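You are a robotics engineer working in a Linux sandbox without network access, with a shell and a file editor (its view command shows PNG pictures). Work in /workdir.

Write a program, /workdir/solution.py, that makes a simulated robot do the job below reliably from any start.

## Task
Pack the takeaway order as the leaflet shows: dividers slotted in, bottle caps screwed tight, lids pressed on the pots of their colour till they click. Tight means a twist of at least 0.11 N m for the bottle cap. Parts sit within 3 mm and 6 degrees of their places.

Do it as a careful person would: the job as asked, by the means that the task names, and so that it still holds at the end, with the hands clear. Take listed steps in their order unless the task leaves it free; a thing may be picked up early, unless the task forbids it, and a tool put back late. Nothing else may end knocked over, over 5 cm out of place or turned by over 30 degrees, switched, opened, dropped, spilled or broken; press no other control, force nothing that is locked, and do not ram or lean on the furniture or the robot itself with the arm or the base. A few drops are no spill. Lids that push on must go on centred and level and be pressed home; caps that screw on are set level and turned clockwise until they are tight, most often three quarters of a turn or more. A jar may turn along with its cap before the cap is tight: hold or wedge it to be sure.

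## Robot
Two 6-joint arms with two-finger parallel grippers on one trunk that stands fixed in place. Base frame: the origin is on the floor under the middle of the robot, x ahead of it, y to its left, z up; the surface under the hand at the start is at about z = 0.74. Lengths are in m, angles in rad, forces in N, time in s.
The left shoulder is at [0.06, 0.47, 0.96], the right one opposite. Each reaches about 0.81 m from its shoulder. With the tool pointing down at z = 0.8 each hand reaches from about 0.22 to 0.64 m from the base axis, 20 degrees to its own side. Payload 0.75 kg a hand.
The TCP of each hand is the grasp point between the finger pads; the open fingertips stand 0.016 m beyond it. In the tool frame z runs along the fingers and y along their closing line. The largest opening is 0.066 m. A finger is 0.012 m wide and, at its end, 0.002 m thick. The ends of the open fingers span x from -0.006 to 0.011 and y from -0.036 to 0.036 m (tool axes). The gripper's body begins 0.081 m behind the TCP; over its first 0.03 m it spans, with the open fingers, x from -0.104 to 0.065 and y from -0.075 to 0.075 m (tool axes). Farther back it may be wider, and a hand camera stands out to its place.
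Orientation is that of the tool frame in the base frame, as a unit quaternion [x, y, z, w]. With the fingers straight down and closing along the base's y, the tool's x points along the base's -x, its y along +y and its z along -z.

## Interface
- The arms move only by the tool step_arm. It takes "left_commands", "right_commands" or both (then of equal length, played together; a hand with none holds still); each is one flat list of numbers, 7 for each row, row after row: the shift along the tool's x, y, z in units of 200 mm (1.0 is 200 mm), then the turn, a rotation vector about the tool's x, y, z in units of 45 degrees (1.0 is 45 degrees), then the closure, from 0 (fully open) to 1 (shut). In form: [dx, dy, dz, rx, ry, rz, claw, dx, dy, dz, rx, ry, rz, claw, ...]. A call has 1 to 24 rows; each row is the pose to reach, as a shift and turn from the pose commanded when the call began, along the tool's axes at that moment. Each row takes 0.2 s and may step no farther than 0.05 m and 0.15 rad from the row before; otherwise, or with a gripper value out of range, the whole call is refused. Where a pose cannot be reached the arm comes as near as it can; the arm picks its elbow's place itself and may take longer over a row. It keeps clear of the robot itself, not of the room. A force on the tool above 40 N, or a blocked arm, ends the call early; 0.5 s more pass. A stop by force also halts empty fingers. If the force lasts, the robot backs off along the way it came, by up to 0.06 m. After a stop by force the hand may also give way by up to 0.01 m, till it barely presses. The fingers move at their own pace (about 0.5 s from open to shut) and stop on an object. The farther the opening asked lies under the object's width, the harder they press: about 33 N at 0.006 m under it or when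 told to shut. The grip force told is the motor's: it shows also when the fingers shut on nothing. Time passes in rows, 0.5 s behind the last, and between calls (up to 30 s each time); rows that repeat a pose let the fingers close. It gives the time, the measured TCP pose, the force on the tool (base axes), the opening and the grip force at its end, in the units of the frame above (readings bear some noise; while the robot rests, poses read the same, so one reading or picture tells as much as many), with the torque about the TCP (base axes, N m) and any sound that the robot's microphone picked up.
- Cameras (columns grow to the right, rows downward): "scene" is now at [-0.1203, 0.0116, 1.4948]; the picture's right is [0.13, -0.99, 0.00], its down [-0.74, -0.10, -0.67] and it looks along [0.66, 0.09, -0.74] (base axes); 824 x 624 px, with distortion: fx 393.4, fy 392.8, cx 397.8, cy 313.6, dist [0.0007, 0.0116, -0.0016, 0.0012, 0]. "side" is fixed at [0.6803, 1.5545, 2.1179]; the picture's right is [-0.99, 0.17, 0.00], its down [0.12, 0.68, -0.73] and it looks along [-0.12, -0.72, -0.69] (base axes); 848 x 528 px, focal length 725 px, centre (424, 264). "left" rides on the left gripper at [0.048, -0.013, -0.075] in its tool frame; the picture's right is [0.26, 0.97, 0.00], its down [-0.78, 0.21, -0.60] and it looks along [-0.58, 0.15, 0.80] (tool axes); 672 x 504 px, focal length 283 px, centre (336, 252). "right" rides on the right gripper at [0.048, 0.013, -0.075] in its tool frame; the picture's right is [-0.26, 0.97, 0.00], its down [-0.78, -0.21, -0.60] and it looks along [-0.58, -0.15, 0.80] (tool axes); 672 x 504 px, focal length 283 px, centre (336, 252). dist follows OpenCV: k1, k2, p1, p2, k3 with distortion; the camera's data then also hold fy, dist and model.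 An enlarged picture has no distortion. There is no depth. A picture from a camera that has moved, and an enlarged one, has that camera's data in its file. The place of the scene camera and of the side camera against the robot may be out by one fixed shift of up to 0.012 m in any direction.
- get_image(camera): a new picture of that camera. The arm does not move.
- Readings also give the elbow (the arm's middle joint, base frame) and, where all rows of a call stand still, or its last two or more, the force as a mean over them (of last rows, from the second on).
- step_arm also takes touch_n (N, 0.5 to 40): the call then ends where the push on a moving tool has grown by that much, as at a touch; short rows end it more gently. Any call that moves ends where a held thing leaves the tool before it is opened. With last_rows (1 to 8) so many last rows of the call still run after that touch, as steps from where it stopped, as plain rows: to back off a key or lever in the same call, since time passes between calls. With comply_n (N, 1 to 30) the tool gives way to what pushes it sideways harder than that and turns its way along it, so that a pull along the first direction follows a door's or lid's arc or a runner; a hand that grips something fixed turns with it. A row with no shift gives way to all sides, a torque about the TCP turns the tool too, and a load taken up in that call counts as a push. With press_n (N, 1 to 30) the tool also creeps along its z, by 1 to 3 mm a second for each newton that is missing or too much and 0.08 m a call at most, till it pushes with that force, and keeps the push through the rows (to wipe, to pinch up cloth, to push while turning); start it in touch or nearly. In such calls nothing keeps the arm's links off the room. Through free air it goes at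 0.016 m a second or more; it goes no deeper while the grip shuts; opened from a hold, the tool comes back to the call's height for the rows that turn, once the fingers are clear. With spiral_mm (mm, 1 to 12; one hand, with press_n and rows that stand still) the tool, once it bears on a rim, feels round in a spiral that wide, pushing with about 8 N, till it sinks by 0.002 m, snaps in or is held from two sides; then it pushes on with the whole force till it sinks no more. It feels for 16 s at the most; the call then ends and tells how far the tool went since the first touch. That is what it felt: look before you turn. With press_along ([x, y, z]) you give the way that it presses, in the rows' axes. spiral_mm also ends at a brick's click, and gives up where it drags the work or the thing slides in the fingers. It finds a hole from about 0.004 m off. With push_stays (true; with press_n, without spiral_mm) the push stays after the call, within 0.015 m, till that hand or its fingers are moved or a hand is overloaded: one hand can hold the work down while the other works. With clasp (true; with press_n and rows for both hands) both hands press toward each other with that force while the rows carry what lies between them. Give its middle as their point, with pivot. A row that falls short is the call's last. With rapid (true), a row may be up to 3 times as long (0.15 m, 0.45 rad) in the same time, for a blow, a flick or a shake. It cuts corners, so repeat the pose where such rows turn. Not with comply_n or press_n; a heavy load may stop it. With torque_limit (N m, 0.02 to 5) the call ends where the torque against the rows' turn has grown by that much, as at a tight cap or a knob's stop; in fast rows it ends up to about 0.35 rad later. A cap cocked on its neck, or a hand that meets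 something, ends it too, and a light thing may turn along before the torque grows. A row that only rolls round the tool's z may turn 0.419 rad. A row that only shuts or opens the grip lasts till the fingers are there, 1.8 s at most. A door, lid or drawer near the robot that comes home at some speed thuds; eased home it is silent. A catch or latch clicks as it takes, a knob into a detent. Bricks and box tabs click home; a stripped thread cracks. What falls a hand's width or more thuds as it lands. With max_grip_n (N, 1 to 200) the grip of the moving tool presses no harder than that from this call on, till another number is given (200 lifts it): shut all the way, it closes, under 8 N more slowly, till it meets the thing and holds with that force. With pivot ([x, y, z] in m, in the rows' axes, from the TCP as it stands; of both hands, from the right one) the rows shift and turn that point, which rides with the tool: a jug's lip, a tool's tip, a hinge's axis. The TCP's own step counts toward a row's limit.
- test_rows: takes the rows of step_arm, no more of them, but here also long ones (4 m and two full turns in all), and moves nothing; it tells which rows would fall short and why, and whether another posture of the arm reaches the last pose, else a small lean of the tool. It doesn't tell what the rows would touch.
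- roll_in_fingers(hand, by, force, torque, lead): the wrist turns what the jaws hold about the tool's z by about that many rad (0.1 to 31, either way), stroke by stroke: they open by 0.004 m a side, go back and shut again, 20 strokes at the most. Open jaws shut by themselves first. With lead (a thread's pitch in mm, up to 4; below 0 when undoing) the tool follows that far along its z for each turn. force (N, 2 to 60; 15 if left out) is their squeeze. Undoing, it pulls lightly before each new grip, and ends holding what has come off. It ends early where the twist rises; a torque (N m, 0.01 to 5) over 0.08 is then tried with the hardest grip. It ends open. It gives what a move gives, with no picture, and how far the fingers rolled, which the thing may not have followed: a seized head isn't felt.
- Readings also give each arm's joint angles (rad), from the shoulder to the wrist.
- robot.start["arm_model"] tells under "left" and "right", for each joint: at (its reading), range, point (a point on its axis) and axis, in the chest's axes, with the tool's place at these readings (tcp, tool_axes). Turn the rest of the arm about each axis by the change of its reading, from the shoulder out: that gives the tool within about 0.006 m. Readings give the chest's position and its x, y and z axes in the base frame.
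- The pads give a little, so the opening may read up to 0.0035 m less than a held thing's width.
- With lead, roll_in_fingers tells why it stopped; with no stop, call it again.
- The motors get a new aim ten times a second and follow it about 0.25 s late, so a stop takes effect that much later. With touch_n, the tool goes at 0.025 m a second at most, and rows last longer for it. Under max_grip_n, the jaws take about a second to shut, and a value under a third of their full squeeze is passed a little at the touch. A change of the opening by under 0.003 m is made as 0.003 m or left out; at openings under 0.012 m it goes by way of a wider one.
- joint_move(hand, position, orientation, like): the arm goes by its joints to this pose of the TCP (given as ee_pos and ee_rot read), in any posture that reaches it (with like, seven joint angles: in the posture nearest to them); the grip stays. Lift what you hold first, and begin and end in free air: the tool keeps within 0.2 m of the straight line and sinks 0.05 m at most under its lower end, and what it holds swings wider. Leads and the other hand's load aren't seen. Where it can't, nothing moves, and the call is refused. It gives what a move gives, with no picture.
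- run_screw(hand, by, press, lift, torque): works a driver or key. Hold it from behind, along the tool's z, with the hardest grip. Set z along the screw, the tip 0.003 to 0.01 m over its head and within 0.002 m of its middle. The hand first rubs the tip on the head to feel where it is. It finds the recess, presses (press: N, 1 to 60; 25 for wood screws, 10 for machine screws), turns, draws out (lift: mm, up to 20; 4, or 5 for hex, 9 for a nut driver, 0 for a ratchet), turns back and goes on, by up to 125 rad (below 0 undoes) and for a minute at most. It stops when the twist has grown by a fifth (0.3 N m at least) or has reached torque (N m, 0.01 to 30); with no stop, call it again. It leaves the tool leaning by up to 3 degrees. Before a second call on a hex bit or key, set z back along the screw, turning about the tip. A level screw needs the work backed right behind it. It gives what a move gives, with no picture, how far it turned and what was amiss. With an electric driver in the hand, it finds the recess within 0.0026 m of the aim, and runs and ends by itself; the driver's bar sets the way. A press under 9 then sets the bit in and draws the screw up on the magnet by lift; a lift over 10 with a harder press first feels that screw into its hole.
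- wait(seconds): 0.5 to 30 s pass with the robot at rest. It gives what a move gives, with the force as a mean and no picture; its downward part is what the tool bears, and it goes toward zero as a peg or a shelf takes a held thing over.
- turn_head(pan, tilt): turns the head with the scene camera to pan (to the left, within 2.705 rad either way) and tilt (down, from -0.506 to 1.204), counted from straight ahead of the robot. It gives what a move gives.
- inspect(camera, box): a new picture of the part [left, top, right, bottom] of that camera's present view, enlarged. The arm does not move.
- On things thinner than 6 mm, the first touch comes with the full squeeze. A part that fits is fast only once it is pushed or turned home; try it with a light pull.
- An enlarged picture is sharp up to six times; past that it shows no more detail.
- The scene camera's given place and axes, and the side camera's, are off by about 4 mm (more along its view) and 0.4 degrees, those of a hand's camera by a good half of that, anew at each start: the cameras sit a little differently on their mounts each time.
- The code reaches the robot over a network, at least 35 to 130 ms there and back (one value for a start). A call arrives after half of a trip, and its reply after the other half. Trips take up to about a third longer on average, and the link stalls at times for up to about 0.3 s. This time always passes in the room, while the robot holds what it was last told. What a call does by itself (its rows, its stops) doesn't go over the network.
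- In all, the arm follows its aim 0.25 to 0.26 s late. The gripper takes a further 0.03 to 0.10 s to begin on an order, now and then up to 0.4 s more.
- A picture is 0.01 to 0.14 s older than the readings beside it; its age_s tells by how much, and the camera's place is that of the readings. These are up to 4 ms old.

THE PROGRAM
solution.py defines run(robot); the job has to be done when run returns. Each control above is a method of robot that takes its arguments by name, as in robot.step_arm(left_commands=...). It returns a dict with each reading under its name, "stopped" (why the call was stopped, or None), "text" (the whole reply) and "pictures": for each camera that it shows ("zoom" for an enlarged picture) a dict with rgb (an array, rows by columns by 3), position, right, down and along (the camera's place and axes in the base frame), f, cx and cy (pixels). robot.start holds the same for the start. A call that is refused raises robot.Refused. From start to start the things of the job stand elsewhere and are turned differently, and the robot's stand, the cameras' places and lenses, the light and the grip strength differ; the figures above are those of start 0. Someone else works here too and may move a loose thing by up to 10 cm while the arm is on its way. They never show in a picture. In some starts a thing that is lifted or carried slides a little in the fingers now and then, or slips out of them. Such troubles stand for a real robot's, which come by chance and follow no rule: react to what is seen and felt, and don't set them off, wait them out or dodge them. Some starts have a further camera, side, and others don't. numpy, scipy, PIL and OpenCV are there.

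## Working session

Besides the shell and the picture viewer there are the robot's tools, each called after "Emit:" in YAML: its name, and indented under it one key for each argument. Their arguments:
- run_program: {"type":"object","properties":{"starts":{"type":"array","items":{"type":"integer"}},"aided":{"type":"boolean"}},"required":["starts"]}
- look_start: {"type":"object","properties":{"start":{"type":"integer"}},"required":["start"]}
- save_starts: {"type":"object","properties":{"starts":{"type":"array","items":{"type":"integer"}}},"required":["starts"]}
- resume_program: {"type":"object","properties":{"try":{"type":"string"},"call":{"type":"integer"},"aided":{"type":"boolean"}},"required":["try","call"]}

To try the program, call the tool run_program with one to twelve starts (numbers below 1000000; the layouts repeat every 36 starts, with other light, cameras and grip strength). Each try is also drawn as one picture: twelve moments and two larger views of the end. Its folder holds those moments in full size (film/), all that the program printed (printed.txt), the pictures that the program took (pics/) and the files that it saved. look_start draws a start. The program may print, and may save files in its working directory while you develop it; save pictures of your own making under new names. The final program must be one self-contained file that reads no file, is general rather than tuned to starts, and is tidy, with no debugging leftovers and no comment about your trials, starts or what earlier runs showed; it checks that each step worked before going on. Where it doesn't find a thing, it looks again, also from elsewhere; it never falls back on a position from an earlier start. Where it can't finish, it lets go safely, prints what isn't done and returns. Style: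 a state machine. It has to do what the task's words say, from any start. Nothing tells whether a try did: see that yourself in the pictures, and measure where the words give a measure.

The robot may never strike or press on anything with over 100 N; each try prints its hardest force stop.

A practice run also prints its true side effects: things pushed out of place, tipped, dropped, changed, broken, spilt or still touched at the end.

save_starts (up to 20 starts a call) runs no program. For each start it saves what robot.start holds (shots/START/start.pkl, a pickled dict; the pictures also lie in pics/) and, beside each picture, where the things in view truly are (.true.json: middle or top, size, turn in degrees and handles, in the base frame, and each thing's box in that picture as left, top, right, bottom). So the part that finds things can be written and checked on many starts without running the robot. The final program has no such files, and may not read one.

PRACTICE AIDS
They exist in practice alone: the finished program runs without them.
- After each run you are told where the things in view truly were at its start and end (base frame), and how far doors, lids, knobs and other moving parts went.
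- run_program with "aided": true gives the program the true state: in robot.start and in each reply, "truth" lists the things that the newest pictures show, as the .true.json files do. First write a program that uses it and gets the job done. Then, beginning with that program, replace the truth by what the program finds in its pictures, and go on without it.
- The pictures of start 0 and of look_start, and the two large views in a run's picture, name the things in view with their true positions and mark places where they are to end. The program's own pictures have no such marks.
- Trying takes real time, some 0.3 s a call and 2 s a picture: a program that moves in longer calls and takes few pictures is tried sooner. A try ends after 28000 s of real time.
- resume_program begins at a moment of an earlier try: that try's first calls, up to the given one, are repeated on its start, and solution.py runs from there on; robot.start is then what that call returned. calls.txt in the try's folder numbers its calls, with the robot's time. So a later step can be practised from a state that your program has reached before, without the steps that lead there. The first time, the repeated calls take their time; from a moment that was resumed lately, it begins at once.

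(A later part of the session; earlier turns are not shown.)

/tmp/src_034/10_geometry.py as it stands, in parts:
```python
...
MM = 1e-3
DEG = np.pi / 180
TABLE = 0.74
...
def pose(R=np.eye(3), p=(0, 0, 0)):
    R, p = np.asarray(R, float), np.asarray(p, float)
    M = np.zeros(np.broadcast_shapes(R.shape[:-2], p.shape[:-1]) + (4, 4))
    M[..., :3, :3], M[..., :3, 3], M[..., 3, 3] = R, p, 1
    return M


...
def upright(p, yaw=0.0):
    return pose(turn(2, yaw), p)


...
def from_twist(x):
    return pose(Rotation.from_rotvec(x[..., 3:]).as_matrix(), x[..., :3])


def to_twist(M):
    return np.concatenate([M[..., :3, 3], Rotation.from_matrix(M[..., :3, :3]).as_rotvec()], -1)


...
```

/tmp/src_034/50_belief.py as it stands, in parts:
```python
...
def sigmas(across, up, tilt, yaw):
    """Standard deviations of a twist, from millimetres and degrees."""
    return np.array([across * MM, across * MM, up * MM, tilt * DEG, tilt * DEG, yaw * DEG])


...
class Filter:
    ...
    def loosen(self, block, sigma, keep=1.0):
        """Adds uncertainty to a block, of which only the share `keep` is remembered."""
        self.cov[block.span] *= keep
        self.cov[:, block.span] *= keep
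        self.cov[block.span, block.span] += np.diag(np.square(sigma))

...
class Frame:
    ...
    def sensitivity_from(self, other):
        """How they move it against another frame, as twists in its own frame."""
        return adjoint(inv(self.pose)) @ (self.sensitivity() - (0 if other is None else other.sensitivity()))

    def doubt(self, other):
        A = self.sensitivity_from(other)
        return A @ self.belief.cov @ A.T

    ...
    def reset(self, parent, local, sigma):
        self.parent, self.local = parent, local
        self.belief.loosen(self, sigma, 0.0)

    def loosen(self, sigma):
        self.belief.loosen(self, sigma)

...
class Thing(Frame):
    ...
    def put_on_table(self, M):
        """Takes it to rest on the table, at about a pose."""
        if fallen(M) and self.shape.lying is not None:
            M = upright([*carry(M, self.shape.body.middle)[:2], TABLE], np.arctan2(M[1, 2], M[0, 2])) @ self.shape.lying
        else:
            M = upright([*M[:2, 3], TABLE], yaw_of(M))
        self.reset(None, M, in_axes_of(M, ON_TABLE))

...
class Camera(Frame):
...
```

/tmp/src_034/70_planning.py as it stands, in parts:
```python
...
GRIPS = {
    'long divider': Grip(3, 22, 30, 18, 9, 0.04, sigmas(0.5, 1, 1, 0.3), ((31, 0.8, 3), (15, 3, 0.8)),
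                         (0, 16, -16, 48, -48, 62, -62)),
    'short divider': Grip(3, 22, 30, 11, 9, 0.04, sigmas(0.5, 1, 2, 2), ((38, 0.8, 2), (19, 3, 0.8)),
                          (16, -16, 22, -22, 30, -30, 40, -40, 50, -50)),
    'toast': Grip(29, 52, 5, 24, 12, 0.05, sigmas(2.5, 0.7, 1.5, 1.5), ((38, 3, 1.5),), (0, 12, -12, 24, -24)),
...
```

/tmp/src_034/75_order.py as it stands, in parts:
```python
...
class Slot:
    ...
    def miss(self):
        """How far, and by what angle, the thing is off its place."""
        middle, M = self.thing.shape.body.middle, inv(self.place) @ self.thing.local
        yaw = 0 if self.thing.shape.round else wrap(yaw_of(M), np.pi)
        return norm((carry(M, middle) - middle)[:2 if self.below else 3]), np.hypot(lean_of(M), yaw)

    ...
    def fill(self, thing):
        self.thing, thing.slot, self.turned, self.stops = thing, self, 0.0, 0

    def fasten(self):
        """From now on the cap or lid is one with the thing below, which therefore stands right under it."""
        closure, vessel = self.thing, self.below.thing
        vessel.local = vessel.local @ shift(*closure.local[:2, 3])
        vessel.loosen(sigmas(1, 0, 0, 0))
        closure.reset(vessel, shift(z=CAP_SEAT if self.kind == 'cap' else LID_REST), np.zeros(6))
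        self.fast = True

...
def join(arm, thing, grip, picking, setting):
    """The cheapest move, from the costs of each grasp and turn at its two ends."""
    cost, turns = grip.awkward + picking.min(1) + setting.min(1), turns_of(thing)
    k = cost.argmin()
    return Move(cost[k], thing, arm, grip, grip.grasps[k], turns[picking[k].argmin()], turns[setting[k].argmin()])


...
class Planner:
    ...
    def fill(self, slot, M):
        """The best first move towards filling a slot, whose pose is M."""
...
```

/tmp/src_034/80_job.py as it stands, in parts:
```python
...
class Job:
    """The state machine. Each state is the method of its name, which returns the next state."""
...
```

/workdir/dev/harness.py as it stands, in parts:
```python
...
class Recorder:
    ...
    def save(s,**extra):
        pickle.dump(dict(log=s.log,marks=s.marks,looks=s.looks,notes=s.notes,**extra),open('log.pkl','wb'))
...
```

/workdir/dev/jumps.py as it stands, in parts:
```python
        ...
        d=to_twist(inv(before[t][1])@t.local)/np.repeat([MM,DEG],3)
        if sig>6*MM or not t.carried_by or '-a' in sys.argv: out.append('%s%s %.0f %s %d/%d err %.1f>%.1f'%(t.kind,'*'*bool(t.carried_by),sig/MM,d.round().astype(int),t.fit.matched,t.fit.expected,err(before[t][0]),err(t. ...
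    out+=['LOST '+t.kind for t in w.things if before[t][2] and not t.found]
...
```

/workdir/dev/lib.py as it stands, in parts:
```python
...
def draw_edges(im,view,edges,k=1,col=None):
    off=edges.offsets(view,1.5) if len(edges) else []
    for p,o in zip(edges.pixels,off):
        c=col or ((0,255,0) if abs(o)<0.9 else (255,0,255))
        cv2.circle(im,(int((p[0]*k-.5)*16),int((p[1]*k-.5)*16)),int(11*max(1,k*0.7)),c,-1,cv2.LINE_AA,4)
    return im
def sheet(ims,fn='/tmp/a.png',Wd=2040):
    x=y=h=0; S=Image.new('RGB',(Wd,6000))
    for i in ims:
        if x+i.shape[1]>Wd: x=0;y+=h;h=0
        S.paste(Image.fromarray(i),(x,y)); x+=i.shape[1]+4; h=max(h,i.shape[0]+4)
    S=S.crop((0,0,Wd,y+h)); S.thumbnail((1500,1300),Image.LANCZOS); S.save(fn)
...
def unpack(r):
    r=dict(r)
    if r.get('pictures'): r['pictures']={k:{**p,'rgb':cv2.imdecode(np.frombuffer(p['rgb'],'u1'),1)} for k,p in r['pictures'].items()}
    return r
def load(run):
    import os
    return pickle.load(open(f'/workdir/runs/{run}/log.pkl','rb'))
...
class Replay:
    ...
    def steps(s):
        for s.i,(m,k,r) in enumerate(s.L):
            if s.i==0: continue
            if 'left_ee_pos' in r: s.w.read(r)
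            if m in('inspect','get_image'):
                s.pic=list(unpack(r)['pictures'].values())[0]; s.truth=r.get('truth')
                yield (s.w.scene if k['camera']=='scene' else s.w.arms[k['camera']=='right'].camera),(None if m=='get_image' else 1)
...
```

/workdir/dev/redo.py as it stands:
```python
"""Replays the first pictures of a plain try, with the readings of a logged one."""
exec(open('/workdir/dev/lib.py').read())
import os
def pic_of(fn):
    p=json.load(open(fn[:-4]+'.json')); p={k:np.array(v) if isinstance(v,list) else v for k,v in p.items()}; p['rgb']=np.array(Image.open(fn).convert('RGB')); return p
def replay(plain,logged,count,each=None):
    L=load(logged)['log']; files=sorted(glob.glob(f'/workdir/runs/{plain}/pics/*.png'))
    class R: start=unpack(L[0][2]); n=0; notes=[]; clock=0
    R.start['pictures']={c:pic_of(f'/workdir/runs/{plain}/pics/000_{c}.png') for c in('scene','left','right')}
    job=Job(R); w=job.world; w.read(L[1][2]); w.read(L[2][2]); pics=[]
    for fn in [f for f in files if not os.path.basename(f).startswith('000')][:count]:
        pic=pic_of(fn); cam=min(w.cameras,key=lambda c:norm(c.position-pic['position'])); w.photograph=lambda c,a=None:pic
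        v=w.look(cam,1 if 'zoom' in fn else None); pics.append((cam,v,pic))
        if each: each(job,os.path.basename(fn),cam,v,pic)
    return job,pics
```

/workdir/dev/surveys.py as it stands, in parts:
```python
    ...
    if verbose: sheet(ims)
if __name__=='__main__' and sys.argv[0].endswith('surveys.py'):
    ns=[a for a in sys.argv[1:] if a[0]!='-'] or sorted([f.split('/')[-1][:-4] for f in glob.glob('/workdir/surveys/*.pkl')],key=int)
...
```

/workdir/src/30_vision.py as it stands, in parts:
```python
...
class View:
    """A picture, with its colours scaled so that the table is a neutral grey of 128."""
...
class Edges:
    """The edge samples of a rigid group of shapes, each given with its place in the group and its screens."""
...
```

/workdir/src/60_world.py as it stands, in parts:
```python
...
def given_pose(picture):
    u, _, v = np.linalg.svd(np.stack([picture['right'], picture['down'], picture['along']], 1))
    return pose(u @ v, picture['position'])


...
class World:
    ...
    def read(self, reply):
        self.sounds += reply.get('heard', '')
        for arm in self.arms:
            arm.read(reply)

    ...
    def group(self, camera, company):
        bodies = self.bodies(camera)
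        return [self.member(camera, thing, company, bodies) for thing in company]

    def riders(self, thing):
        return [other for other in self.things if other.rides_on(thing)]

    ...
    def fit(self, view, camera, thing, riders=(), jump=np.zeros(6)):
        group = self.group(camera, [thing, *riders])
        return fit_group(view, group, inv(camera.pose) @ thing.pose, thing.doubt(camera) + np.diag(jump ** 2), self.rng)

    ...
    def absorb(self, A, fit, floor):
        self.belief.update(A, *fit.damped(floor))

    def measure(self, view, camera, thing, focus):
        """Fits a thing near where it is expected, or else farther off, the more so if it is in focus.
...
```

```bash
cd /workdir && cat src/70_planning.py; cat dev/harness.py dev/x_run.py; cat /tmp/opt.py; cat runs/035_start28/printed.txt; ls runs/035_start28 runs/035_start28/pics | head -400 | tr '\n' ' '
```

```text
# ---------------------------------------------------------------------------------------------------- planning

PAD = np.array([3.6, 0, 14]) * MM       # middle of the fingertips' pads, in the tool's frame
FINGER_POINTS = np.concatenate([skin(FINGERTIP, 5 * MM), skin(KNUCKLE, 12 * MM)])
PALM_POINTS = np.concatenate([skin(part, 18 * MM) for part in PALM])
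HEADINGS = np.arange(48) * np.pi / 24
FLIPS = np.array([0, np.pi])
JOINT_SPARE = np.array([7, 2.5, 7, 7, 7, 7]) * 0.01         # of their ranges, for corrections at a grasp
CRUISE = TABLE + 0.13                   # above the tallest loose thing


@dataclass(eq=False)
class Grip:
    """How a kind of thing is held. Lengths are in millimetres."""
    width: float
    height: float               # of the fingertips above its foot
    force: float
    spare: float                # by how much the fingers are wider as they come
    slack: float                # and as they leave
    rise: float                 # from where they hold it to where they are clear of it, in metres
    play: np.ndarray = None     # standard deviations of its pose in its place
    gates: tuple = ()           # heights over its place at which it enters something, with tolerances along x and y
    offsets: tuple = (0,)       # places along its length
    shares: tuple = (1,)        # of that height, at which it may be held as well
    leans: tuple = (0, 8, -8, 15, -15, 22, -22, 29, -29, 36, -36, 43, 50, 57)     # degrees, along its length
    tilts: tuple = (0,)         # degrees, across it

    def __post_init__(self):
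        choices = np.meshgrid(self.leans, self.tilts, self.offsets, self.shares)
        lean, tilt, offset, share = (choice.ravel() for choice in choices)
        R = turn(0, tilt * DEG) @ pointing(0 * lean, lean * DEG)
        height = share * self.height + 2 * np.cos(lean * DEG) + 5 * np.abs(np.sin(lean * DEG))
        pads = np.c_[offset, np.clip(0.1 * tilt, -3, 3), height] * MM
        self.grasps = pose(R, pads - R @ PAD)       # the tool in the thing's frame
        self.awkward = (lean / 22) ** 2 + (tilt / 10) ** 2 + (offset / 30) ** 2 + ((1 - share) / 0.3) ** 2

    def opening_for(self, thing):
        """The fingers come less wide for what stands in the carrier."""
        return self.width + (self.slack if thing.slot and not thing.slot.below else self.spare)

    def only(self, grasp):
        grip = replace(self)
        grip.grasps, grip.awkward = grasp[None], np.zeros(1)
        return grip


GRIPS = {
    'long divider': Grip(3, 22, 30, 18, 9, 0.04, sigmas(0.5, 1, 1, 0.3), ((31, 0.8, 3), (15, 3, 0.8)),
                         (0, 16, -16, 48, -48, 62, -62)),
    'short divider': Grip(3, 22, 30, 11, 9, 0.04, sigmas(0.5, 1, 2, 2), ((38, 0.8, 2), (19, 3, 0.8)),
                          (16, -16, 22, -22, 30, -30, 40, -40, 50, -50)),
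    'toast': Grip(29, 52, 5, 24, 12, 0.05, sigmas(2.5, 0.7, 1.5, 1.5), ((38, 3, 1.5),), (0, 12, -12, 24, -24)),
    'bottle': Grip(54, 62, 25, 12, 9, 0.07, sigmas(2, 0.5, 0.7, 1), ((38, 2, 2),)),
    'cap': Grip(36, 3, 20, 18, 10, 0.035, sigmas(0.4, 2, 2, 1), ((8, 0.8, 0.8),)),
    **{c + ' pot': Grip(51, 39, 12, 14, 7, 0.035, sigmas(2, 0.5, 0.7, 1), ((38, 3, 3),)) for c in SAUCES},
    **{c + ' lid': Grip(58.5, 2, 12, 7.5, 5, 0.03, sigmas(0.4, 2.5, 2, 1), ((7, 0.8, 0.8),)) for c in SAUCES},
}
BY_CAP = replace(GRIPS['bottle'], width=36, height=112, force=60, spare=18, slack=12, rise=0.035)
BY_LID = replace(GRIPS['red pot'], width=58.5, height=47, spare=7.5, slack=5, rise=0.03)
TIPPING = replace(GRIPS['toast'], spare=37, leans=(0, 12, -12, 24, -24), offsets=(0, 16, -16),
                  tilts=(*range(-54, -11, 6), *range(12, 55, 6)))
ON_ITS_SIDE = {kind: replace(grip, leans=np.outer((36, 43, 50, 57, 72, 90), (1, -1)), shares=(1, 0.7, 0.4))
               for kind, grip in GRIPS.items() if SHAPES[kind].lying is not None}
TWIST = Grip(36, 4.5, 60, 18, 14, 0.035)
THUMB = Grip(0, 10, 10, 0, 0, 0.035)


def finger_points(opening):
    half = FINGER_POINTS + [0, opening / 2, 0]
    return np.concatenate([half, half * [1, -1, 1]])


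def palm_points(arm):
    return np.concatenate([PALM_POINTS, carry(arm.camera.local, skin(LENS_HOUSING, 11 * MM))])


def clearance(poses, points, obstacles, far=0.03):
    """The least distance between some points, at each of their poses, and the obstacles; at most `far`."""
    least = np.full(len(poses), far)
    middle = (points.min(0) + points.max(0)) / 2
    centres, radius = carry(poses, middle), norm(points - middle, axis=1).max()
    for body, M in obstacles:
        near = body.distance(carry(inv(M), centres), radius + far) < radius + far
        if near.any():
            distances = body.distance(carry(inv(M) @ poses[near], points), far)
            least[near] = np.minimum(least[near], distances.min(1))
    return least


def reach_cost(arm, tools, rise):
    """How awkward it is for an arm to hold the tool at each pose and to lift it from there; infinite if it can't."""
    q = arm.joints_for(tools)
    fine = arm.reaches(tools, JOINT_SPARE) & arm.reaches(shift(z=rise) @ tools, 0.03)
    stretch = (np.maximum(q[..., 1] - 1.09, 0) / 0.018) ** 2 + (np.maximum(1.0 - q[..., 2], 0) / 0.25) ** 2
    return np.where(fine, stretch + (q[..., 5] / 2.2) ** 2, np.inf)


def stance_cost(arm, tools, opening, obstacles, target, rise):
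    """Like reach_cost, with what a narrow space around the hand adds. The fingers may come near the target."""
    cost = reach_cost(arm, tools, rise)
    fine = np.isfinite(cost)
    if fine.any():
        poses, palm, fingers = tools[fine], palm_points(arm), finger_points(opening)
        upper = np.concatenate([palm, fingers[fingers[:, 2] < -0.03]])
        room = np.min([clearance(poses, fingers, obstacles, 0.012),
                       clearance(poses, palm, obstacles + [target], 0.016) - 4 * MM,
                       carry(poses, upper)[..., 2].min(1) - TABLE - 4 * MM], 0)
        cost[fine] += np.where(room > 1 * MM, (np.maximum(9 * MM - room, 0) / (2.5 * MM)) ** 2, np.inf)
    return cost


def stances(arm, thing, grip, M, opening, obstacles, rise):
    """The cost of each grasp of a thing that rests at M, for each way in which it may be turned about its own z.

    The fingers come straight down, so a turn that would put one of them under a fallen thing is ruled out.
    """
    tools = M @ spin(turns_of(thing))[None] @ grip.grasps[:, None]
    cost, even = np.full(tools.shape[:2], np.inf), np.abs(tools[..., 2, 1] - grip.grasps[:, None, 2, 1]) < 4 * DEG
    cost[even] = stance_cost(arm, tools[even], opening * MM, obstacles, (thing.shape.body, M), rise)
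    return cost


def turns_of(thing):
    return HEADINGS if thing.shape.round else FLIPS


def sweep(arm, a, b, count):
    """Poses from a to b, swung round the shoulder, that tip nothing which is upright at both ends."""
    centre, ends = arm.base.position, []
    for tool in (a, b):
        x, y, z = carry(tool, [0, 0, -HAND]) - centre
        bearing = np.arctan2(y, x)
        ends.append([bearing, np.hypot(x, y), z, bearing + wrap(heading_of(tool) - bearing)])
    t = np.linspace(0, 1, count)[:, None]
    bearing, radius, z, heading = ((1 - t) * ends[0] + t * ends[1]).T
    first, last = (turn(2, -end[3]) @ tool[:3, :3] for end, tool in zip(ends, (a, b)))
    tipping = Rotation.from_matrix(first.T @ last).as_rotvec()
    R = turn(2, heading) @ first @ Rotation.from_rotvec(t * tipping).as_matrix()
    wrist = centre + np.c_[radius * np.cos(bearing), radius * np.sin(bearing), z]
    return pose(R, wrist + HAND * R[..., 2])


def within_reach(arm, tools):
    """The poses, drawn level towards the shoulder as far as the arm's length asks, and unbent as the wrist asks."""
    wrists = carry(tools, [0, 0, -HAND]) - arm.base.position
    share = np.sqrt(np.maximum(REACH ** 2 - wrists[:, 2] ** 2, 0)) / norm(wrists[:, :2], axis=1)
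    tools = pose(p=wrists * [1, 1, 0] * np.minimum(share - 1, 0)[:, None]) @ tools
    joints, most = arm.joints_for(tools), JOINT_HIGH[4] - 0.01
    for k in np.flatnonzero((joints[:, 4] > most) & (joints[:, 4] < most + 0.3)):
        tools[k] = arm.pose_at(np.r_[joints[k, :4], most, joints[k, 5]])
    return tools


def find_path(arm, goal, load, obstacles):
    """A way across everything, from above the tool to above a goal. None if there is none."""
    start = arm.pose
    points = np.concatenate([finger_points(arm.opening)[::2], palm_points(arm), load])
    count = 3 + int(max(norm((goal - start)[:3, 3]) / 0.015, np.abs(arm.joints_for(goal) - arm.reading).max() / 0.06))
    across = sweep(arm, start, goal, count)
    inwards = arm.base.position - across[:, :3, 3]
    inwards = inwards * [1, 1, 0] / norm(inwards[:, :2], axis=1)[:, None]
    along = np.linspace(0, 1, count)
    hump = np.clip(4 * np.minimum(along, 1 - along), 0, 1)
    away = np.min([norm((across - end)[:, :2, 3], axis=1) for end in (start, goal)], 0) > 0.07
    for margin, retreat in itertools.product((0.025, 0.015, 0.008, 0.004), (0.0, 0.04, 0.09, 0.16)):
        base = pose(p=retreat * hump[:, None] * inwards) @ across
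        heights, floor = base[:, 2, 3], np.where(away, CRUISE, TABLE + margin)
        heights = heights + np.maximum(floor - carry(base, points)[..., 2].min(1), 0)
        for _ in range(30):
            path = within_reach(arm, shift(z=arch(heights) - base[:, 2, 3]) @ base)
            low = (clearance(path, points, obstacles) < margin) | (arm.joints_for(path)[:, 4] < JOINT_LOW[4] + 0.03)
            if not low.any():
                break
            heights = np.where(low, path[:, 2, 3] + 0.01, heights)
        if not low.any() and arm.reaches(path).all():
            return path
    return None


def arch(heights):
    """The lowest curve above the heights that never sags, held level for a little longer round each peak."""
    padded = np.pad(heights, 1, 'edge')
    heights = np.max([padded[:-2], padded[1:-1], padded[2:]], 0)
    i, j, k = np.meshgrid(*[np.arange(len(heights))] * 3, indexing='ij', sparse=True)
    chords = heights[i] + (heights[j] - heights[i]) * (k - i) / np.maximum(j - i, 1)
    return np.where((i <= k) & (k <= j), chords, -np.inf).max((0, 1))


# ---- development harness
import pickle, time, io, base64, zlib, traceback
np.set_printoptions(precision=4, suppress=True, linewidth=200)
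RESUME=None
class Recorder:
    def __init__(s, robot):
        s.robot=robot; s.start=robot.start; s.Refused=robot.Refused; s.log=[('start',{},s.pack(robot.start))]; s.truth=robot.start.get('truth'); s.n=0; s.spent=0; s.marks=[]; s.looks=[]; s.notes=[]; s.clock=robot.start.get('clock',0)
    def pack(s,r):
        r=dict(r)
        if r.get('pictures'): r['pictures']={k:{**p,'rgb':cv2.imencode('.png',p['rgb'],[cv2.IMWRITE_PNG_COMPRESSION,1])[1].tobytes()} for k,p in r['pictures'].items()}
        return r
    def __getattr__(s,name):
        f=getattr(s.robot,name)
        def call(**kw):
            t=time.time(); r=f(**kw); s.spent+=time.time()-t; s.n+=1; s.log.append((name,kw,s.pack(r))); s.clock=r.get('clock',s.clock); s.last=r
            if 'truth' in r: s.truth=r['truth']
            return r
        return call
    def save(s,**extra):
        pickle.dump(dict(log=s.log,marks=s.marks,looks=s.looks,notes=s.notes,**extra),open('log.pkl','wb'))
def all_grips(): return {**GRIPS,**{k:v for k,v in globals().items() if isinstance(v,Grip)}}
def freeze(job):
    names={id(v):('shape',k) for k,v in SHAPES.items()}; names.update({id(v):('grip',k) for k,v in all_grips().items()})
    class P(pickle.Pickler):
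        def persistent_id(s,o):
            if o is job.world.robot: return ('robot',0)
            if isinstance(o,type) and globals().get(o.__name__) is o and o.__module__==Job.__module__: return ('class',o.__name__)
            if isinstance(o,State): return ('state',o.name)
            if isinstance(o,Purpose): return ('purpose',o.name)
            return names.get(id(o))
    f=io.BytesIO(); P(f,2).dump(job); return zlib.compress(f.getvalue(),1)
def thaw(data,robot):
    job=thaw0(data,robot)
    for t in job.world.things: t.upset=getattr(t,'upset',False)
    return job
def thaw0(data,robot):
    class U(pickle.Unpickler):
        def persistent_load(s,p): return {'robot':lambda k:robot,'shape':SHAPES.get,'class':globals().get,'state':lambda k:State[k],'purpose':lambda k:Purpose[k],'grip':all_grips().get}[p[0]](p[1])
    return U(io.BytesIO(zlib.decompress(data))).load()
def note(job,*a):
    r=job.world.robot; r.notes.append('%4d %6.1f '%(r.n,r.clock)+' '.join(map(str,a)))
def drive(job,stop=lambda job:False):
    r=job.world.robot
    try:
        while job.state is not State.DONE and not stop(job):
            r.marks.append((r.n,job.state.name,freeze(job)))
            m=job.move; st=job.state
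            k=job.troubles; job.step()
            if job.troubles>k: note(job,'TROUBLE')
            m=job.move
            if m and m.thing:
                t=m.thing; extra=''
                if st is State.CHOOSE and m.grasp is not None: extra='%s %s span %.0f cost %.1f lean %.0f off %.0f %s'%(m.purpose.name,m.arm.name,m.span/DEG,m.cost,lean_of(m.grasp@pose(turn(0,np.pi)))/DEG,carry(m.grasp,PAD)[0]/MM,'' if m.slot else 'RELAY')
                elif st is State.GRIP: extra='open %.1f inhand %s'%(m.arm.opening/MM,(to_twist(m.grasp@t.local)/np.repeat([MM,DEG],3)).round(1))
                elif st.name=='TIP': extra='open %.1f'%(m.arm.opening/MM)
                elif st.name in('CARRY','SET','CHECK','SCREW','PRESS','SLANT_IN','BACK_OUT'):
                    e=to_twist(inv(m.target)@t.pose)/np.repeat([MM,DEG],3); extra='err %s'%e.round(1)
                if t.fit and st is not State.CHOOSE: extra+=' fit %d/%d'%(t.fit.matched,t.fit.expected)
                note(job,st.name,t.kind,extra)
            else: note(job,st.name)
    except Exception: print(traceback.format_exc()[-1500:])
    r.marks.append((r.n,job.state.name,freeze(job)))
JOB=[]; _look=World.look
def logged_look(w,camera,around=None,focus=None):
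    if JOB: w.robot.looks.append((w.robot.n+1,camera.name,around,{},freeze(JOB[0])))
    _look(w,camera,around,focus)
    if not JOB: return View(w.photograph(camera,around),camera.grey)
World.look=logged_look
def begin(robot):
    JOB.append(begin2(robot)); return JOB[0]
def begin2(robot):
    robot=Recorder(robot)
    if RESUME:
        robot.n=RESUME[0]; job=thaw(base64.b64decode(RESUME[1]),robot)
        for t in job.world.things: t.steady=getattr(t,'steady',False)
        return job
    return Job(robot)
def finish(job):
    r=job.world.robot; r.save(first=RESUME[0] if RESUME else 0); open('notes.txt','w').write('\n'.join(r.notes)+'\n'); print('calls',r.n,'clock',r.clock,'done',sum(s.done for st in job.steps for s in st))
import re
def tell(job,what,M,push,pic=True):
    w=job.world; r=w.robot.last; a=push.arm; pic=pic and w.robot.truth is not None
    if pic: w.photograph(w.scene,carry(job.move.thing.pose,box((-50,50),(-50,50),(-110,40))))
    T=sorted([t for t in w.robot.truth if 'div' not in t['name'] and norm(np.array(t['centre'][:2])-M[:2,3])<.02],key=lambda t:t['centre'][2]) if pic else []
    note(job,'   ',what,'d',((a.pose@push.frame-job.move.thing.pose)[:3,3]/MM).round(1),'F',a.force.round(),'Tz %.2f'%a.torque[2],(r['stopped'] or '')[:18],
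         'b %s y%.0f t%.0f z%.0f t%.0f rel %.0f'%((np.array(T[0]['centre'])*1e3).astype(int),T[0]['yaw'],T[0]['tilt'],T[1]['centre'][2]*1e3,T[1]['tilt'],(T[1]['yaw']-T[0]['yaw'])%360) if len(T)==2 else '',*[l[:90] for l in r['text'].split('\n') if not re.match('left|right|chest|head|clock|stopped',l)])

KIND={'takeaway carrier':'carrier','ayran bottle':'bottle','relish pot':'red pot','mustard pot':'yellow pot','herb dip pot':'green pot','wrapped toast':'toast','bottle cap':'cap','red pot lid':'red lid','green pot lid':'green lid','yellow pot lid':'yellow lid'}
def judge(job):
    """True misses at the end, in an aided run."""
    w=job.world
    if w.robot.truth is None: return
    T={}
    for cam in w.cameras:
        w.photograph(cam)
        for t in w.robot.truth: T[t['name'],tuple(t['centre'])]=t
    T=list(T.values()); c=[t for t in T if 'carrier' in t['name']][0]
    C=upright([*c['centre'][:2],TABLE],yaw_of(w.carrier.pose)+wrap(c['yaw']*DEG-yaw_of(w.carrier.pose),np.pi)); out=[]
    for s in job.slots:
        if not s.thing: continue
        M=C@(s.below.place if s.below else np.eye(4))@s.place
        own=[t for t in T if KIND.get(t['name'],t['name'])==s.kind]
        if not own: continue
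        t=min(own,key=lambda t:norm(t['centre'][:2]-M[:2,3])); d=norm(t['centre'][:2]-M[:2,3])/MM
        yaw=0 if SHAPES[s.kind].round else wrap(t['yaw']*DEG-yaw_of(M),np.pi)/DEG
        out.append('%s%.1f%s%s%s'%(s.kind[0]+s.kind[-1],d,'/y%.0f'%yaw if abs(yaw)>1.5 else '','/t%.0f'%t['tilt'] if t['tilt']>1 else '','/z%.0f'%((t['foot_top_z'][0]-M[2,3])/MM) if abs(t['foot_top_z'][0]-M[2,3])>1.2*MM else ''))
    print('true',' '.join(out))
def run(robot):
    job=begin(robot); drive(job,lambda j: j.world.robot.n>globals().get('STOP',1e9) or j.troubles>globals().get('MOST',8) or all(s.done for st in j.steps[:globals().get('UNTIL',99)] for s in st) and 'UNTIL' in globals() and j.state is State.CHOOSE); judge(job); finish(job)
MOST=10
approach: the green pot is not where it was
grip: stopped in row 3 (right hand): the held thing left the tool; the commanded pose is now the measured one
carry: stopped in row 10 (right hand): the held thing left the tool; the commanded pose is now the measured one
The order is packed.
runs/035_start28: calls.txt film film.png pics printed.txt solution.py  runs/035_start28/pics: 000_left.json 000_left.png 000_right.json 000_right.png 000_scene.json 000_scene.png 000_side.json 000_side.png 004_zoom.json 004_zoom.png 005_zoom.json 005_zoom.png 006_zoom.json 006_zoom.png 007_zoom.json 007_zoom.png 008_left.json 008_left.png 009_right.json 009_right.png 010_zoom.json 010_zoom.png 012_zoom.json 012_zoom.png 013_zoom.json 013_zoom.png 017_left.json 017_left.png 019_left.json 019_left.png 022_left.json 022_left.png 026_left.json 026_left.png 031_zoom.json 031_zoom.png 032_zoom.json 032_zoom.png 033_left.json 033_left.png 035_zoom.json 035_zoom.png 036_zoom.json 036_zoom.png 037_left.json 037_left.png 050_left.json 050_left.png 054_zoom.json 054_zoom.png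 055_zoom.json 055_zoom.png 056_zoom.json 056_zoom.png 060_left.json 060_left.png 062_left.json 062_left.png 065_left.json 065_left.png 069_left.json 069_left.png 073_zoom.json 073_zoom.png 074_zoom.json 074_zoom.png 075_left.json 075_left.png 078_zoom.json 078_zoom.png 079_zoom.json 079_zoom.png 080_left.json 080_left.png 084_zoom.json 084_zoom.png 085_zoom.json 085_zoom.png 086_left.json 086_left.png 089_zoom.json 089_zoom.png 090_zoom.json 090_zoom.png 091_left.json 091_left.png 097_left.json 097_left.png 1005_right.json 1005_right.png 1007_right.json 1007_right.png 1009_right.json 1009_right.png 1014_right.json 1014_right.png 1017_right.json 1017_right.png 1019_right.json 1019_right.png 101_left.json 101_left.png 1021_right.json 1021_right.png 1025_right.json 1025_right.png 1027_right.json 1027_right.png 1029_right.json 1029_right.png 1034_right.json 1034_right.png 103_left.json 103_left.png 1040_left.json 1040_left.png 1043_left.json 1043_left.png 1045_left.json 1045_left.png 1053_left.json 1053_left.png 1057_left.json 1057_left.png 1059_left.json 1059_left.png 105_left.json 105_left.png 1065_left.json 1065_left.png 1068_left.json 1068_left.png 1070_left.json 1070_left.png 1081_left.json 1081_left.png 1083_left.json 1083_left.png 1085_left.json 1085_left.png 1089_left.json 1089_left.png 1093_left.json 1093_left.png 1095_left.json 1095_left.png 1100_left.json 1100_left.png 1103_left.json 1103_left.png 1105_left.json 1105_left.png 1107_left.json 1107_left.png 1110_left.json 1110_left.png 1117_left.json 1117_left.png 111_left.json 111_left.png 1120_left.json 1120_left.png 1122_left.json 1122_left.png 1124_left.json 1124_left.png 1127_left.json 1127_left.png 1135_left.json 1135_left.png 1137_left.json 1137_left.png 1139_left.json 1139_left.png 1141_left.json 1141_left.png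 1148_left.json 1148_left.png 114_zoom.json 114_zoom.png 1152_left.json 1152_left.png 1154_left.json 1154_left.png 1159_left.json 1159_left.png 115_zoom.json 115_zoom.png 1162_left.json 1162_left.png 116_left.json 116_left.png 1173_left.json 1173_left.png 1176_zoom.json 1176_zoom.png 1177_zoom.json 1177_zoom.png 1178_zoom.json 1178_zoom.png 119_zoom.json 119_zoom.png 120_zoom.json 120_zoom.png 121_left.json 121_left.png 124_zoom.json 124_zoom.png 125_zoom.json 125_zoom.png 126_left.json 126_left.png 128_zoom.json 128_zoom.png 129_zoom.json 129_zoom.png 130_left.json 130_left.png 139_left.json 139_left.png 143_zoom.json 143_zoom.png 144_zoom.json 144_zoom.png 145_zoom.json 145_zoom.png 147_left.json 147_left.png 149_left.json 149_left.png 154_left.json 154_left.png 157_zoom.json 157_zoom.png 158_zoom.json 158_zoom.png 159_left.json 159_left.png 161_zoom.json 161_zoom.png 162_zoom.json 162_zoom.png 163_left.json 163_left.png 177_left.json 177_left.png 180_left.json 180_left.png 183_left.json 183_left.png 185_left.json 185_left.png 188_left.json 188_left.png 195_left.json 195_left.png 198_left.json 198_left.png 200_left.json 200_left.png 202_left.json 202_left.png 205_left.json 205_left.png 213_left.json 213_left.png 215_left.json 215_left.png 217_left.json 217_left.png 219_left.json 219_left.png 223_left.json 223_left.png 231_left.json 231_left.png 235_left.json 235_left.png 237_left.json 237_left.png 239_left.json 239_left.png 243_left.json 243_left.png 246_zoom.json 246_zoom.png 247_zoom.json 247_zoom.png 248_left.json 248_left.png 250_zoom.json 250_zoom.png 251_zoom.json 251_zoom.png 252_left.json 252_left.png 264_left.json 264_left.png 267_zoom.json 267_zoom.png 268_zoom.json 268_zoom.png 269_zoom.json 269_zoom.png 272_left.json 272_left.png 274_left.json 274_left.png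 276_left.json 276_left.png 282_left.json 282_left.png 286_left.json 286_left.png 288_left.json 288_left.png 297_left.json 297_left.png 301_left.json 301_left.png 303_left.json 303_left.png 305_left.json 305_left.png 309_left.json 309_left.png 313_left.json 313_left.png 315_left.json 315_left.png 325_left.json 325_left.png 329_left.json 329_left.png 331_left.json 331_left.png 333_left.json 333_left.png 340_left.json 340_left.png 342_left.json 342_left.png 345_left.json 345_left.png 353_left.json 353_left.png 356_zoom.json 356_zoom.png 357_zoom.json 357_zoom.png 358_zoom.json 358_zoom.png 361_left.json 361_left.png 363_left.json 363_left.png 367_left.json 367_left.png 370_left.json 370_left.png 372_left.json 372_left.png 377_left.json 377_left.png 382_left.json 382_left.png 384_left.json 384_left.png 386_left.json 386_left.png 401_left.json 401_left.png 407_left.json 407_left.png 409_left.json 409_left.png 411_left.json 411_left.png 424_left.json 424_left.png 428_left.json 428_left.png 430_left.json 430_left.png 441_left.json 441_left.png 445_left.json 445_left.png 447_left.json 447_left.png 458_left.json 
```

```bash
cd /workdir && python3 - <<'E'
from PIL import Image
ims=[Image.open(f'runs/035_start28/pics/{n}_zoom.png') for n in (1176,1177,1178)]
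print([i.size for i in ims])
S=Image.new('RGB',(1650,1140))
S.paste(ims[0],(0,0)); S.paste(ims[1],(830,0)); S.paste(ims[2],(0,630)); S.save('/tmp/a.png')
E
cat dev/verdict.py; tail -5 runs/035_start28/calls.txt | cut -c1-200
```

```text
[(824, 626), (672, 504), (672, 504)]
"""verdict.py < text: misses of the parts against the carrier, from 'truly, at the end' lines."""
import sys,re,numpy as np
for line in sys.stdin:
    if not line.strip(): continue
    tag,*rest=line.split('|'); P=[[float(v) for v in p.split()] for p in rest]
    c=P[0]; a=np.radians(c[2]); R=np.array([[np.cos(a),np.sin(a)],[-np.sin(a),np.cos(a)]]); L=[R@(np.array(p[:2])-c[:2]) for p in P]
    s=-np.sign(L[7][1]); L=[l*s for l in L]; out=[]
    near=lambda l,xs,y:min(np.hypot(l[0]-x,l[1]-y) for x in xs)
    yaw=lambda p,o:(p[2]-c[2]-o+90)%180-90
    out.append('long %.1f/%+.0f'%(near(L[1],[0],0),yaw(P[1],0)))
    out+=['short %.1f/%+.0f'%(near(L[k],[-32.5,32.5],0),yaw(P[k],90)) for k in (2,3)]
    out+=['bottle %.1f'%near(L[k],[-65,0,65],32.5) for k in (4,5,6)]
    out+=['%s %.1f'%(n,near(L[k],[x],-32.5)) for k,n,x in zip((7,8,9),('red','yellow','green'),(-65,0,65))]
    out+=['toast %.1f/%+.0f'%(near(L[k],[-117,117],0),yaw(P[k],90)) for k in (10,11)]
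    print(tag,', '.join(out))
1112 1382.0 s step_arm
1113 1382.7 s step_arm
1114 1382.8 s inspect
1115 1383.1 s inspect
1116 1384.2 s inspect
```

View /tmp/a.png

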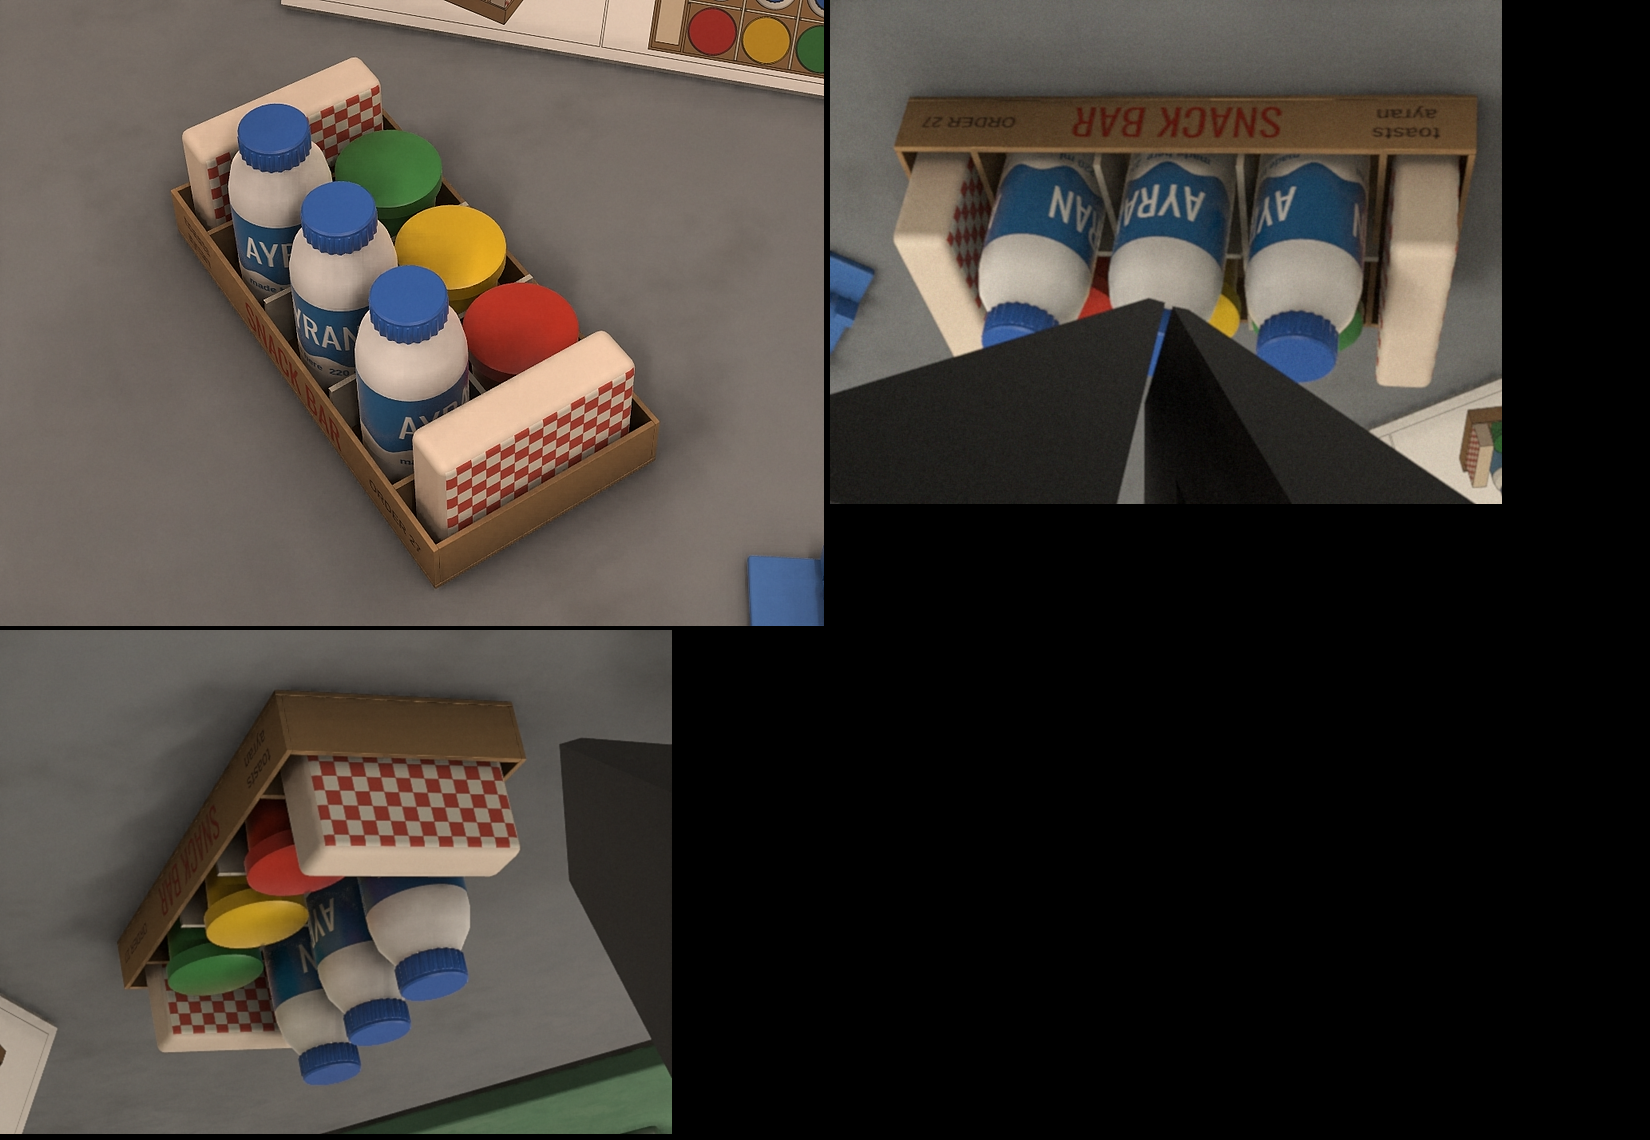

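```bash
cd /workdir && export OMP_NUM_THREADS=1 OPENBLAS_NUM_THREADS=1 && cat > dev/ends.py <<'E'
"""ends.py RUN [N...]: fits the packed carrier afresh in the last review's pictures (or in those numbered)."""
exec(open('/workdir/dev/redo.py').read())
def ends(run,numbers=(),draw=False,upto=7):
    files=sorted(glob.glob(f'/workdir/runs/{run}/pics/*.png'),key=lambda f:int(os.path.basename(f).split('_')[0]))
    files=[f for f in files if int(os.path.basename(f).split('_')[0]) in numbers] if numbers else files[-3:]
    L=load('037_start27')['log']
    class R: start=unpack(L[0][2]); n=0; notes=[]; clock=0
    R.start['pictures']={c:pic_of(f'/workdir/runs/{run}/pics/000_{c}.png') for c in('scene','left','right')}
    job=Job(R); w=job.world; pics=[pic_of(f) for f in files]
    for a in w.arms: a.bodies=lambda:[]
    cams=[Camera(w.belief,'c',given_pose(p),sigmas(8,10,0.5,0.5) if p['position'][2]>1.4 else sigmas(6,6,3,3)) for p in pics]
    views=[]
    for c,p in zip(cams,pics):
        px=p['rgb'].reshape(-1,3).astype(float); m=px.mean(1); ok=(np.abs(px/m[:,None]-1).max(1)<0.15)&(m>70)&(m<160)
        views.append(View(p,np.median(px[ok],0)))
    for t in w.things: t.found=False
    ca=w.carrier; best=None
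    p=pics[0]; ray=given_pose(p)[:3,:3]@np.r_[(views[0].size/2-views[0].centre)/p['f'],1]; mid=p['position']+ray*(TABLE+.04-p['position'][2])/ray[2]
    ca.found=True; slots=[s for st in job.steps[:upto] for s in st]; used=[]
    for s in slots:
        t=next(t for t in w.things if t.kind==s.kind and t not in used); used.append(t); t.found=True
        t.reset(s.below.thing if s.below else ca,s.place,GRIPS[s.kind].play); s.fill(t)
        if s.below: s.fasten()
    for yaw in np.arange(0,360,10)*DEG:
        ca.put_on_table(upright([*mid[:2],TABLE],yaw)); ca.loosen(sigmas(8,0,0,0))
        f=w.fit(views[0],cams[0],ca,w.riders(ca))
        if f and (best is None or f.support>best[0].support): best=f,ca.pose@from_twist(f.twist)
    ca.put_on_table(best[1]); ims=[]
    for rep in range(2):
        for c,v in zip(cams,views):
            f=w.fit(v,c,ca,w.riders(ca))
            if f: w.absorb(ca.sensitivity_from(c),f,sigmas(1.5,1.5,.4,.4))
        if rep==0: continue
    out=[]
    for c,v,p in zip(cams,views,pics):
        for t in [ca]+used:
            if not t.fast: w.measure(v,c,t,False)
        out.append(' '.join('%s %d/%d'%(t.kind[:2],t.fit.matched,t.fit.expected) for t in [ca]+used[3:5] if t.fit))
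        if draw:
            im=p['rgb'].copy()
            for t in [ca]+used: draw_edges(im,v,Edges(v,w.group(c,[t]),inv(c.pose)@t.pose))
            ims.append(im)
    print(run,' | '.join(out))
    for s in slots:
        if not s.below:
            e=to_twist(inv(s.place)@s.thing.local); sd=np.sqrt(np.diag(s.thing.doubt(ca)))
            print('  %-14s miss %.1f %.1f'%(s.kind,s.miss[0]/MM,s.miss[1]/DEG),(e/np.repeat([MM,DEG],3)).round(1),(sd/np.repeat([MM,DEG],3)).round(1))
    if draw: sheet(ims)
if __name__=='__main__':
    ends(sys.argv[1],[int(a) for a in sys.argv[2:] if a[0]!='-'],'-v' in sys.argv)
E
python3 dev/ends.py 035_start28 -v
```

```text
035_start28 ca 93/99 to 56/57 to 74/75 | ca 106/112 to 46/51 to 99/106 | ca 38/38 to 49/50 to 49/50
  long divider   miss 0.4 0.1 [ 0.3 -0.   0.2  0.   0.   0.1] [0.4 0.5 0.7 0.9 0.4 0.3]
  short divider  miss 0.0 0.0 [0. 0. 0. 0. 0. 0.] [0.5 0.5 1.  2.  2.  2. ]
  short divider  miss 0.3 1.6 [ 0.1  0.5 -0.3  1.3 -0.9 -0.5] [0.5 0.4 0.9 0.5 0.8 0.2]
  toast          miss 0.9 0.5 [ 0.5  0.2 -0.1  0.1  0.5 -0. ] [0.5 0.4 0.4 0.3 0.2 0.2]
  toast          miss 1.9 0.5 [ 1.6 -0.2 -0.1  0.2  0.4 -0.3] [0.5 0.4 0.4 0.3 0.2 0.1]
  bottle         miss 0.5 0.2 [ 0.1 -0.7  0.1 -0.2  0.1 -0. ] [0.4 0.5 0.4 0.2 0.2 1. ]
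  bottle         miss 0.7 0.3 [-0.7 -0.8  0.1 -0.2  0.3  0.1] [0.7 0.5 0.4 0.2 0.3 1. ]
  bottle         miss 0.3 0.1 [-0.1 -0.3 -0.1 -0.   0.1 -0. ] [0.4 0.5 0.4 0.2 0.2 1. ]
  red pot        miss 0.7 0.4 [-0.5  0.8 -0.   0.2  0.3  0.1] [0.6 0.5 0.4 0.3 0.4 0.9]
  yellow pot     miss 0.9 0.5 [-0.1  0.7 -0.1 -0.4 -0.3 -0. ] [0.5 0.5 0.4 0.3 0.4 1. ]
  green pot      miss 1.1 0.3 [ 0.1 -0.9  0.8 -0.2 -0.2 -0. ] [0.5 0.5 0.4 0.3 0.4 1. ]/workdir/dev/ends.py:14: RuntimeWarning: invalid value encountered in divide
  px=p['rgb'].reshape(-1,3).astype(float); m=px.mean(1); ok=(np.abs(px/m[:,None]-1).max(1)<0.15)&(m>70)&(m<160)
```

```bash
cd /workdir && export OMP_NUM_THREADS=1 OPENBLAS_NUM_THREADS=1 && python3 - <<'E'
exec(open('dev/lib.py').read())
L=load('034_start152')['log']
for t in L[-3][2]['truth'][:16]: print({k:v for k,v in t.items() if k in('name','centre','yaw','tilt')})
E
for r in 035_start26 035_start29 035_start30; do python3 dev/ends.py $r 2>/dev/null| grep -E "start|toast|short"; done
```

```text
{'name': 'takeaway carrier', 'centre': [0.484, 0.082, 0.757], 'yaw': 15.0, 'tilt': 0}
{'name': 'long divider', 'centre': [0.485, 0.083, 0.762], 'yaw': -165.0, 'tilt': 0}
{'name': 'short divider', 'centre': [0.453, 0.074, 0.762], 'yaw': -74.0, 'tilt': 0}
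{'name': 'short divider', 'centre': [0.517, 0.091, 0.762], 'yaw': -76.0, 'tilt': 0}
{'name': 'ayran bottle', 'centre': [0.555, 0.069, 0.803], 'yaw': -155.0, 'tilt': 0}
{'name': 'ayran bottle', 'centre': [0.493, 0.051, 0.803], 'yaw': 158.0, 'tilt': 0}
{'name': 'ayran bottle', 'centre': [0.43, 0.033, 0.803], 'yaw': -166.0, 'tilt': 0}
{'name': 'relish pot', 'centre': [0.538, 0.132, 0.769], 'yaw': -87.0, 'tilt': 0}
{'name': 'mustard pot', 'centre': [0.476, 0.114, 0.769], 'yaw': -59.0, 'tilt': 0}
{'name': 'herb dip pot', 'centre': [0.412, 0.097, 0.769], 'yaw': 7.0, 'tilt': 0}
{'name': 'wrapped toast', 'centre': [0.597, 0.113, 0.783], 'yaw': 106.0, 'tilt': 0}
{'name': 'wrapped toast', 'centre': [0.371, 0.051, 0.783], 'yaw': 106.0, 'tilt': 0}
{'name': 'bottle cap', 'centre': [0.555, 0.069, 0.859], 'yaw': 14.0, 'tilt': 0}
{'name': 'bottle cap', 'centre': [0.43, 0.033, 0.859], 'yaw': -60.0, 'tilt': 0}
{'name': 'bottle cap', 'centre': [0.493, 0.051, 0.859], 'yaw': -143.0, 'tilt': 0}
{'name': 'red pot lid', 'centre': [0.538, 0.132, 0.793], 'yaw': -123.0, 'tilt': 0}
035_start26 ca 126/128 to 71/71 to 82/82 | ca 38/45 to 57/58 to 41/56 | ca 119/126 to 50/50 to 60/77
  short divider  miss 0.4 0.8 [ 0.2 -0.   0.1 -0.2  0.3  0.7] [0.4 0.5 0.8 1.2 0.4 0.3]
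  short divider  miss 0.3 0.8 [ 0.2  0.1  0.1 -0.4  0.1  0.6] [0.4 0.5 0.7 1.  0.4 0.3]
  toast          miss 1.2 0.4 [ 1.  -0.7  0.1 -0.   0.1  0.4] [0.5 0.5 0.4 0.3 0.2 0.2]
  toast          miss 0.9 0.1 [ 0.8 -0.5 -0.3 -0.  -0.1  0. ] [0.5 0.4 0.5 0.2 0.3 0.1]
035_start29 ca 113/123 to 69/79 to 103/112 | ca 56/56 to 46/47 to 33/42 | ca 49/54 to 50/50 to 61/63
  short divider  miss 0.1 0.3 [-0.  -0.1 -0.1 -0.2  0.2 -0. ] [0.5 0.4 0.9 0.3 0.8 0.2]
  short divider  miss 0.3 1.7 [-0.   0.4  0.   0.1 -0.   1.6] [0.5 0.4 1.  0.3 2.  0.1]
  toast          miss 0.4 0.1 [ 0.1  0.3 -0.1 -0.1  0.1 -0.1] [0.4 0.4 0.4 0.3 0.2 0.1]
  toast          miss 1.1 0.3 [-1.   0.1 -0.1 -0.2 -0.1  0.2] [0.4 0.4 0.4 0.3 0.2 0.1]
035_start30 ca 95/121 to 61/64 to 77/77 | ca 76/97 to 17/50 to 55/55 | ca 36/39 to 65/69 to 55/55
  short divider  miss 0.4 2.1 [-0.2  0.2  0.   1.3  1.6 -0.6] [0.4 0.3 0.7 0.5 0.6 0.3]
  short divider  miss 0.6 1.6 [-0.1 -0.   0.5  0.3  1.5 -0.4] [0.4 0.5 0.8 1.3 0.9 0.7]
  toast          miss 0.8 0.3 [ 0.9  0.3 -0.2 -0.1 -0.2  0.2] [0.5 0.5 0.5 0.3 0.2 0.2]
  toast          miss 1.4 0.2 [ 1.2  0.7  0.  -0.1 -0.  -0.2] [0.5 0.5 0.4 0.3 0.2 0.2]
```

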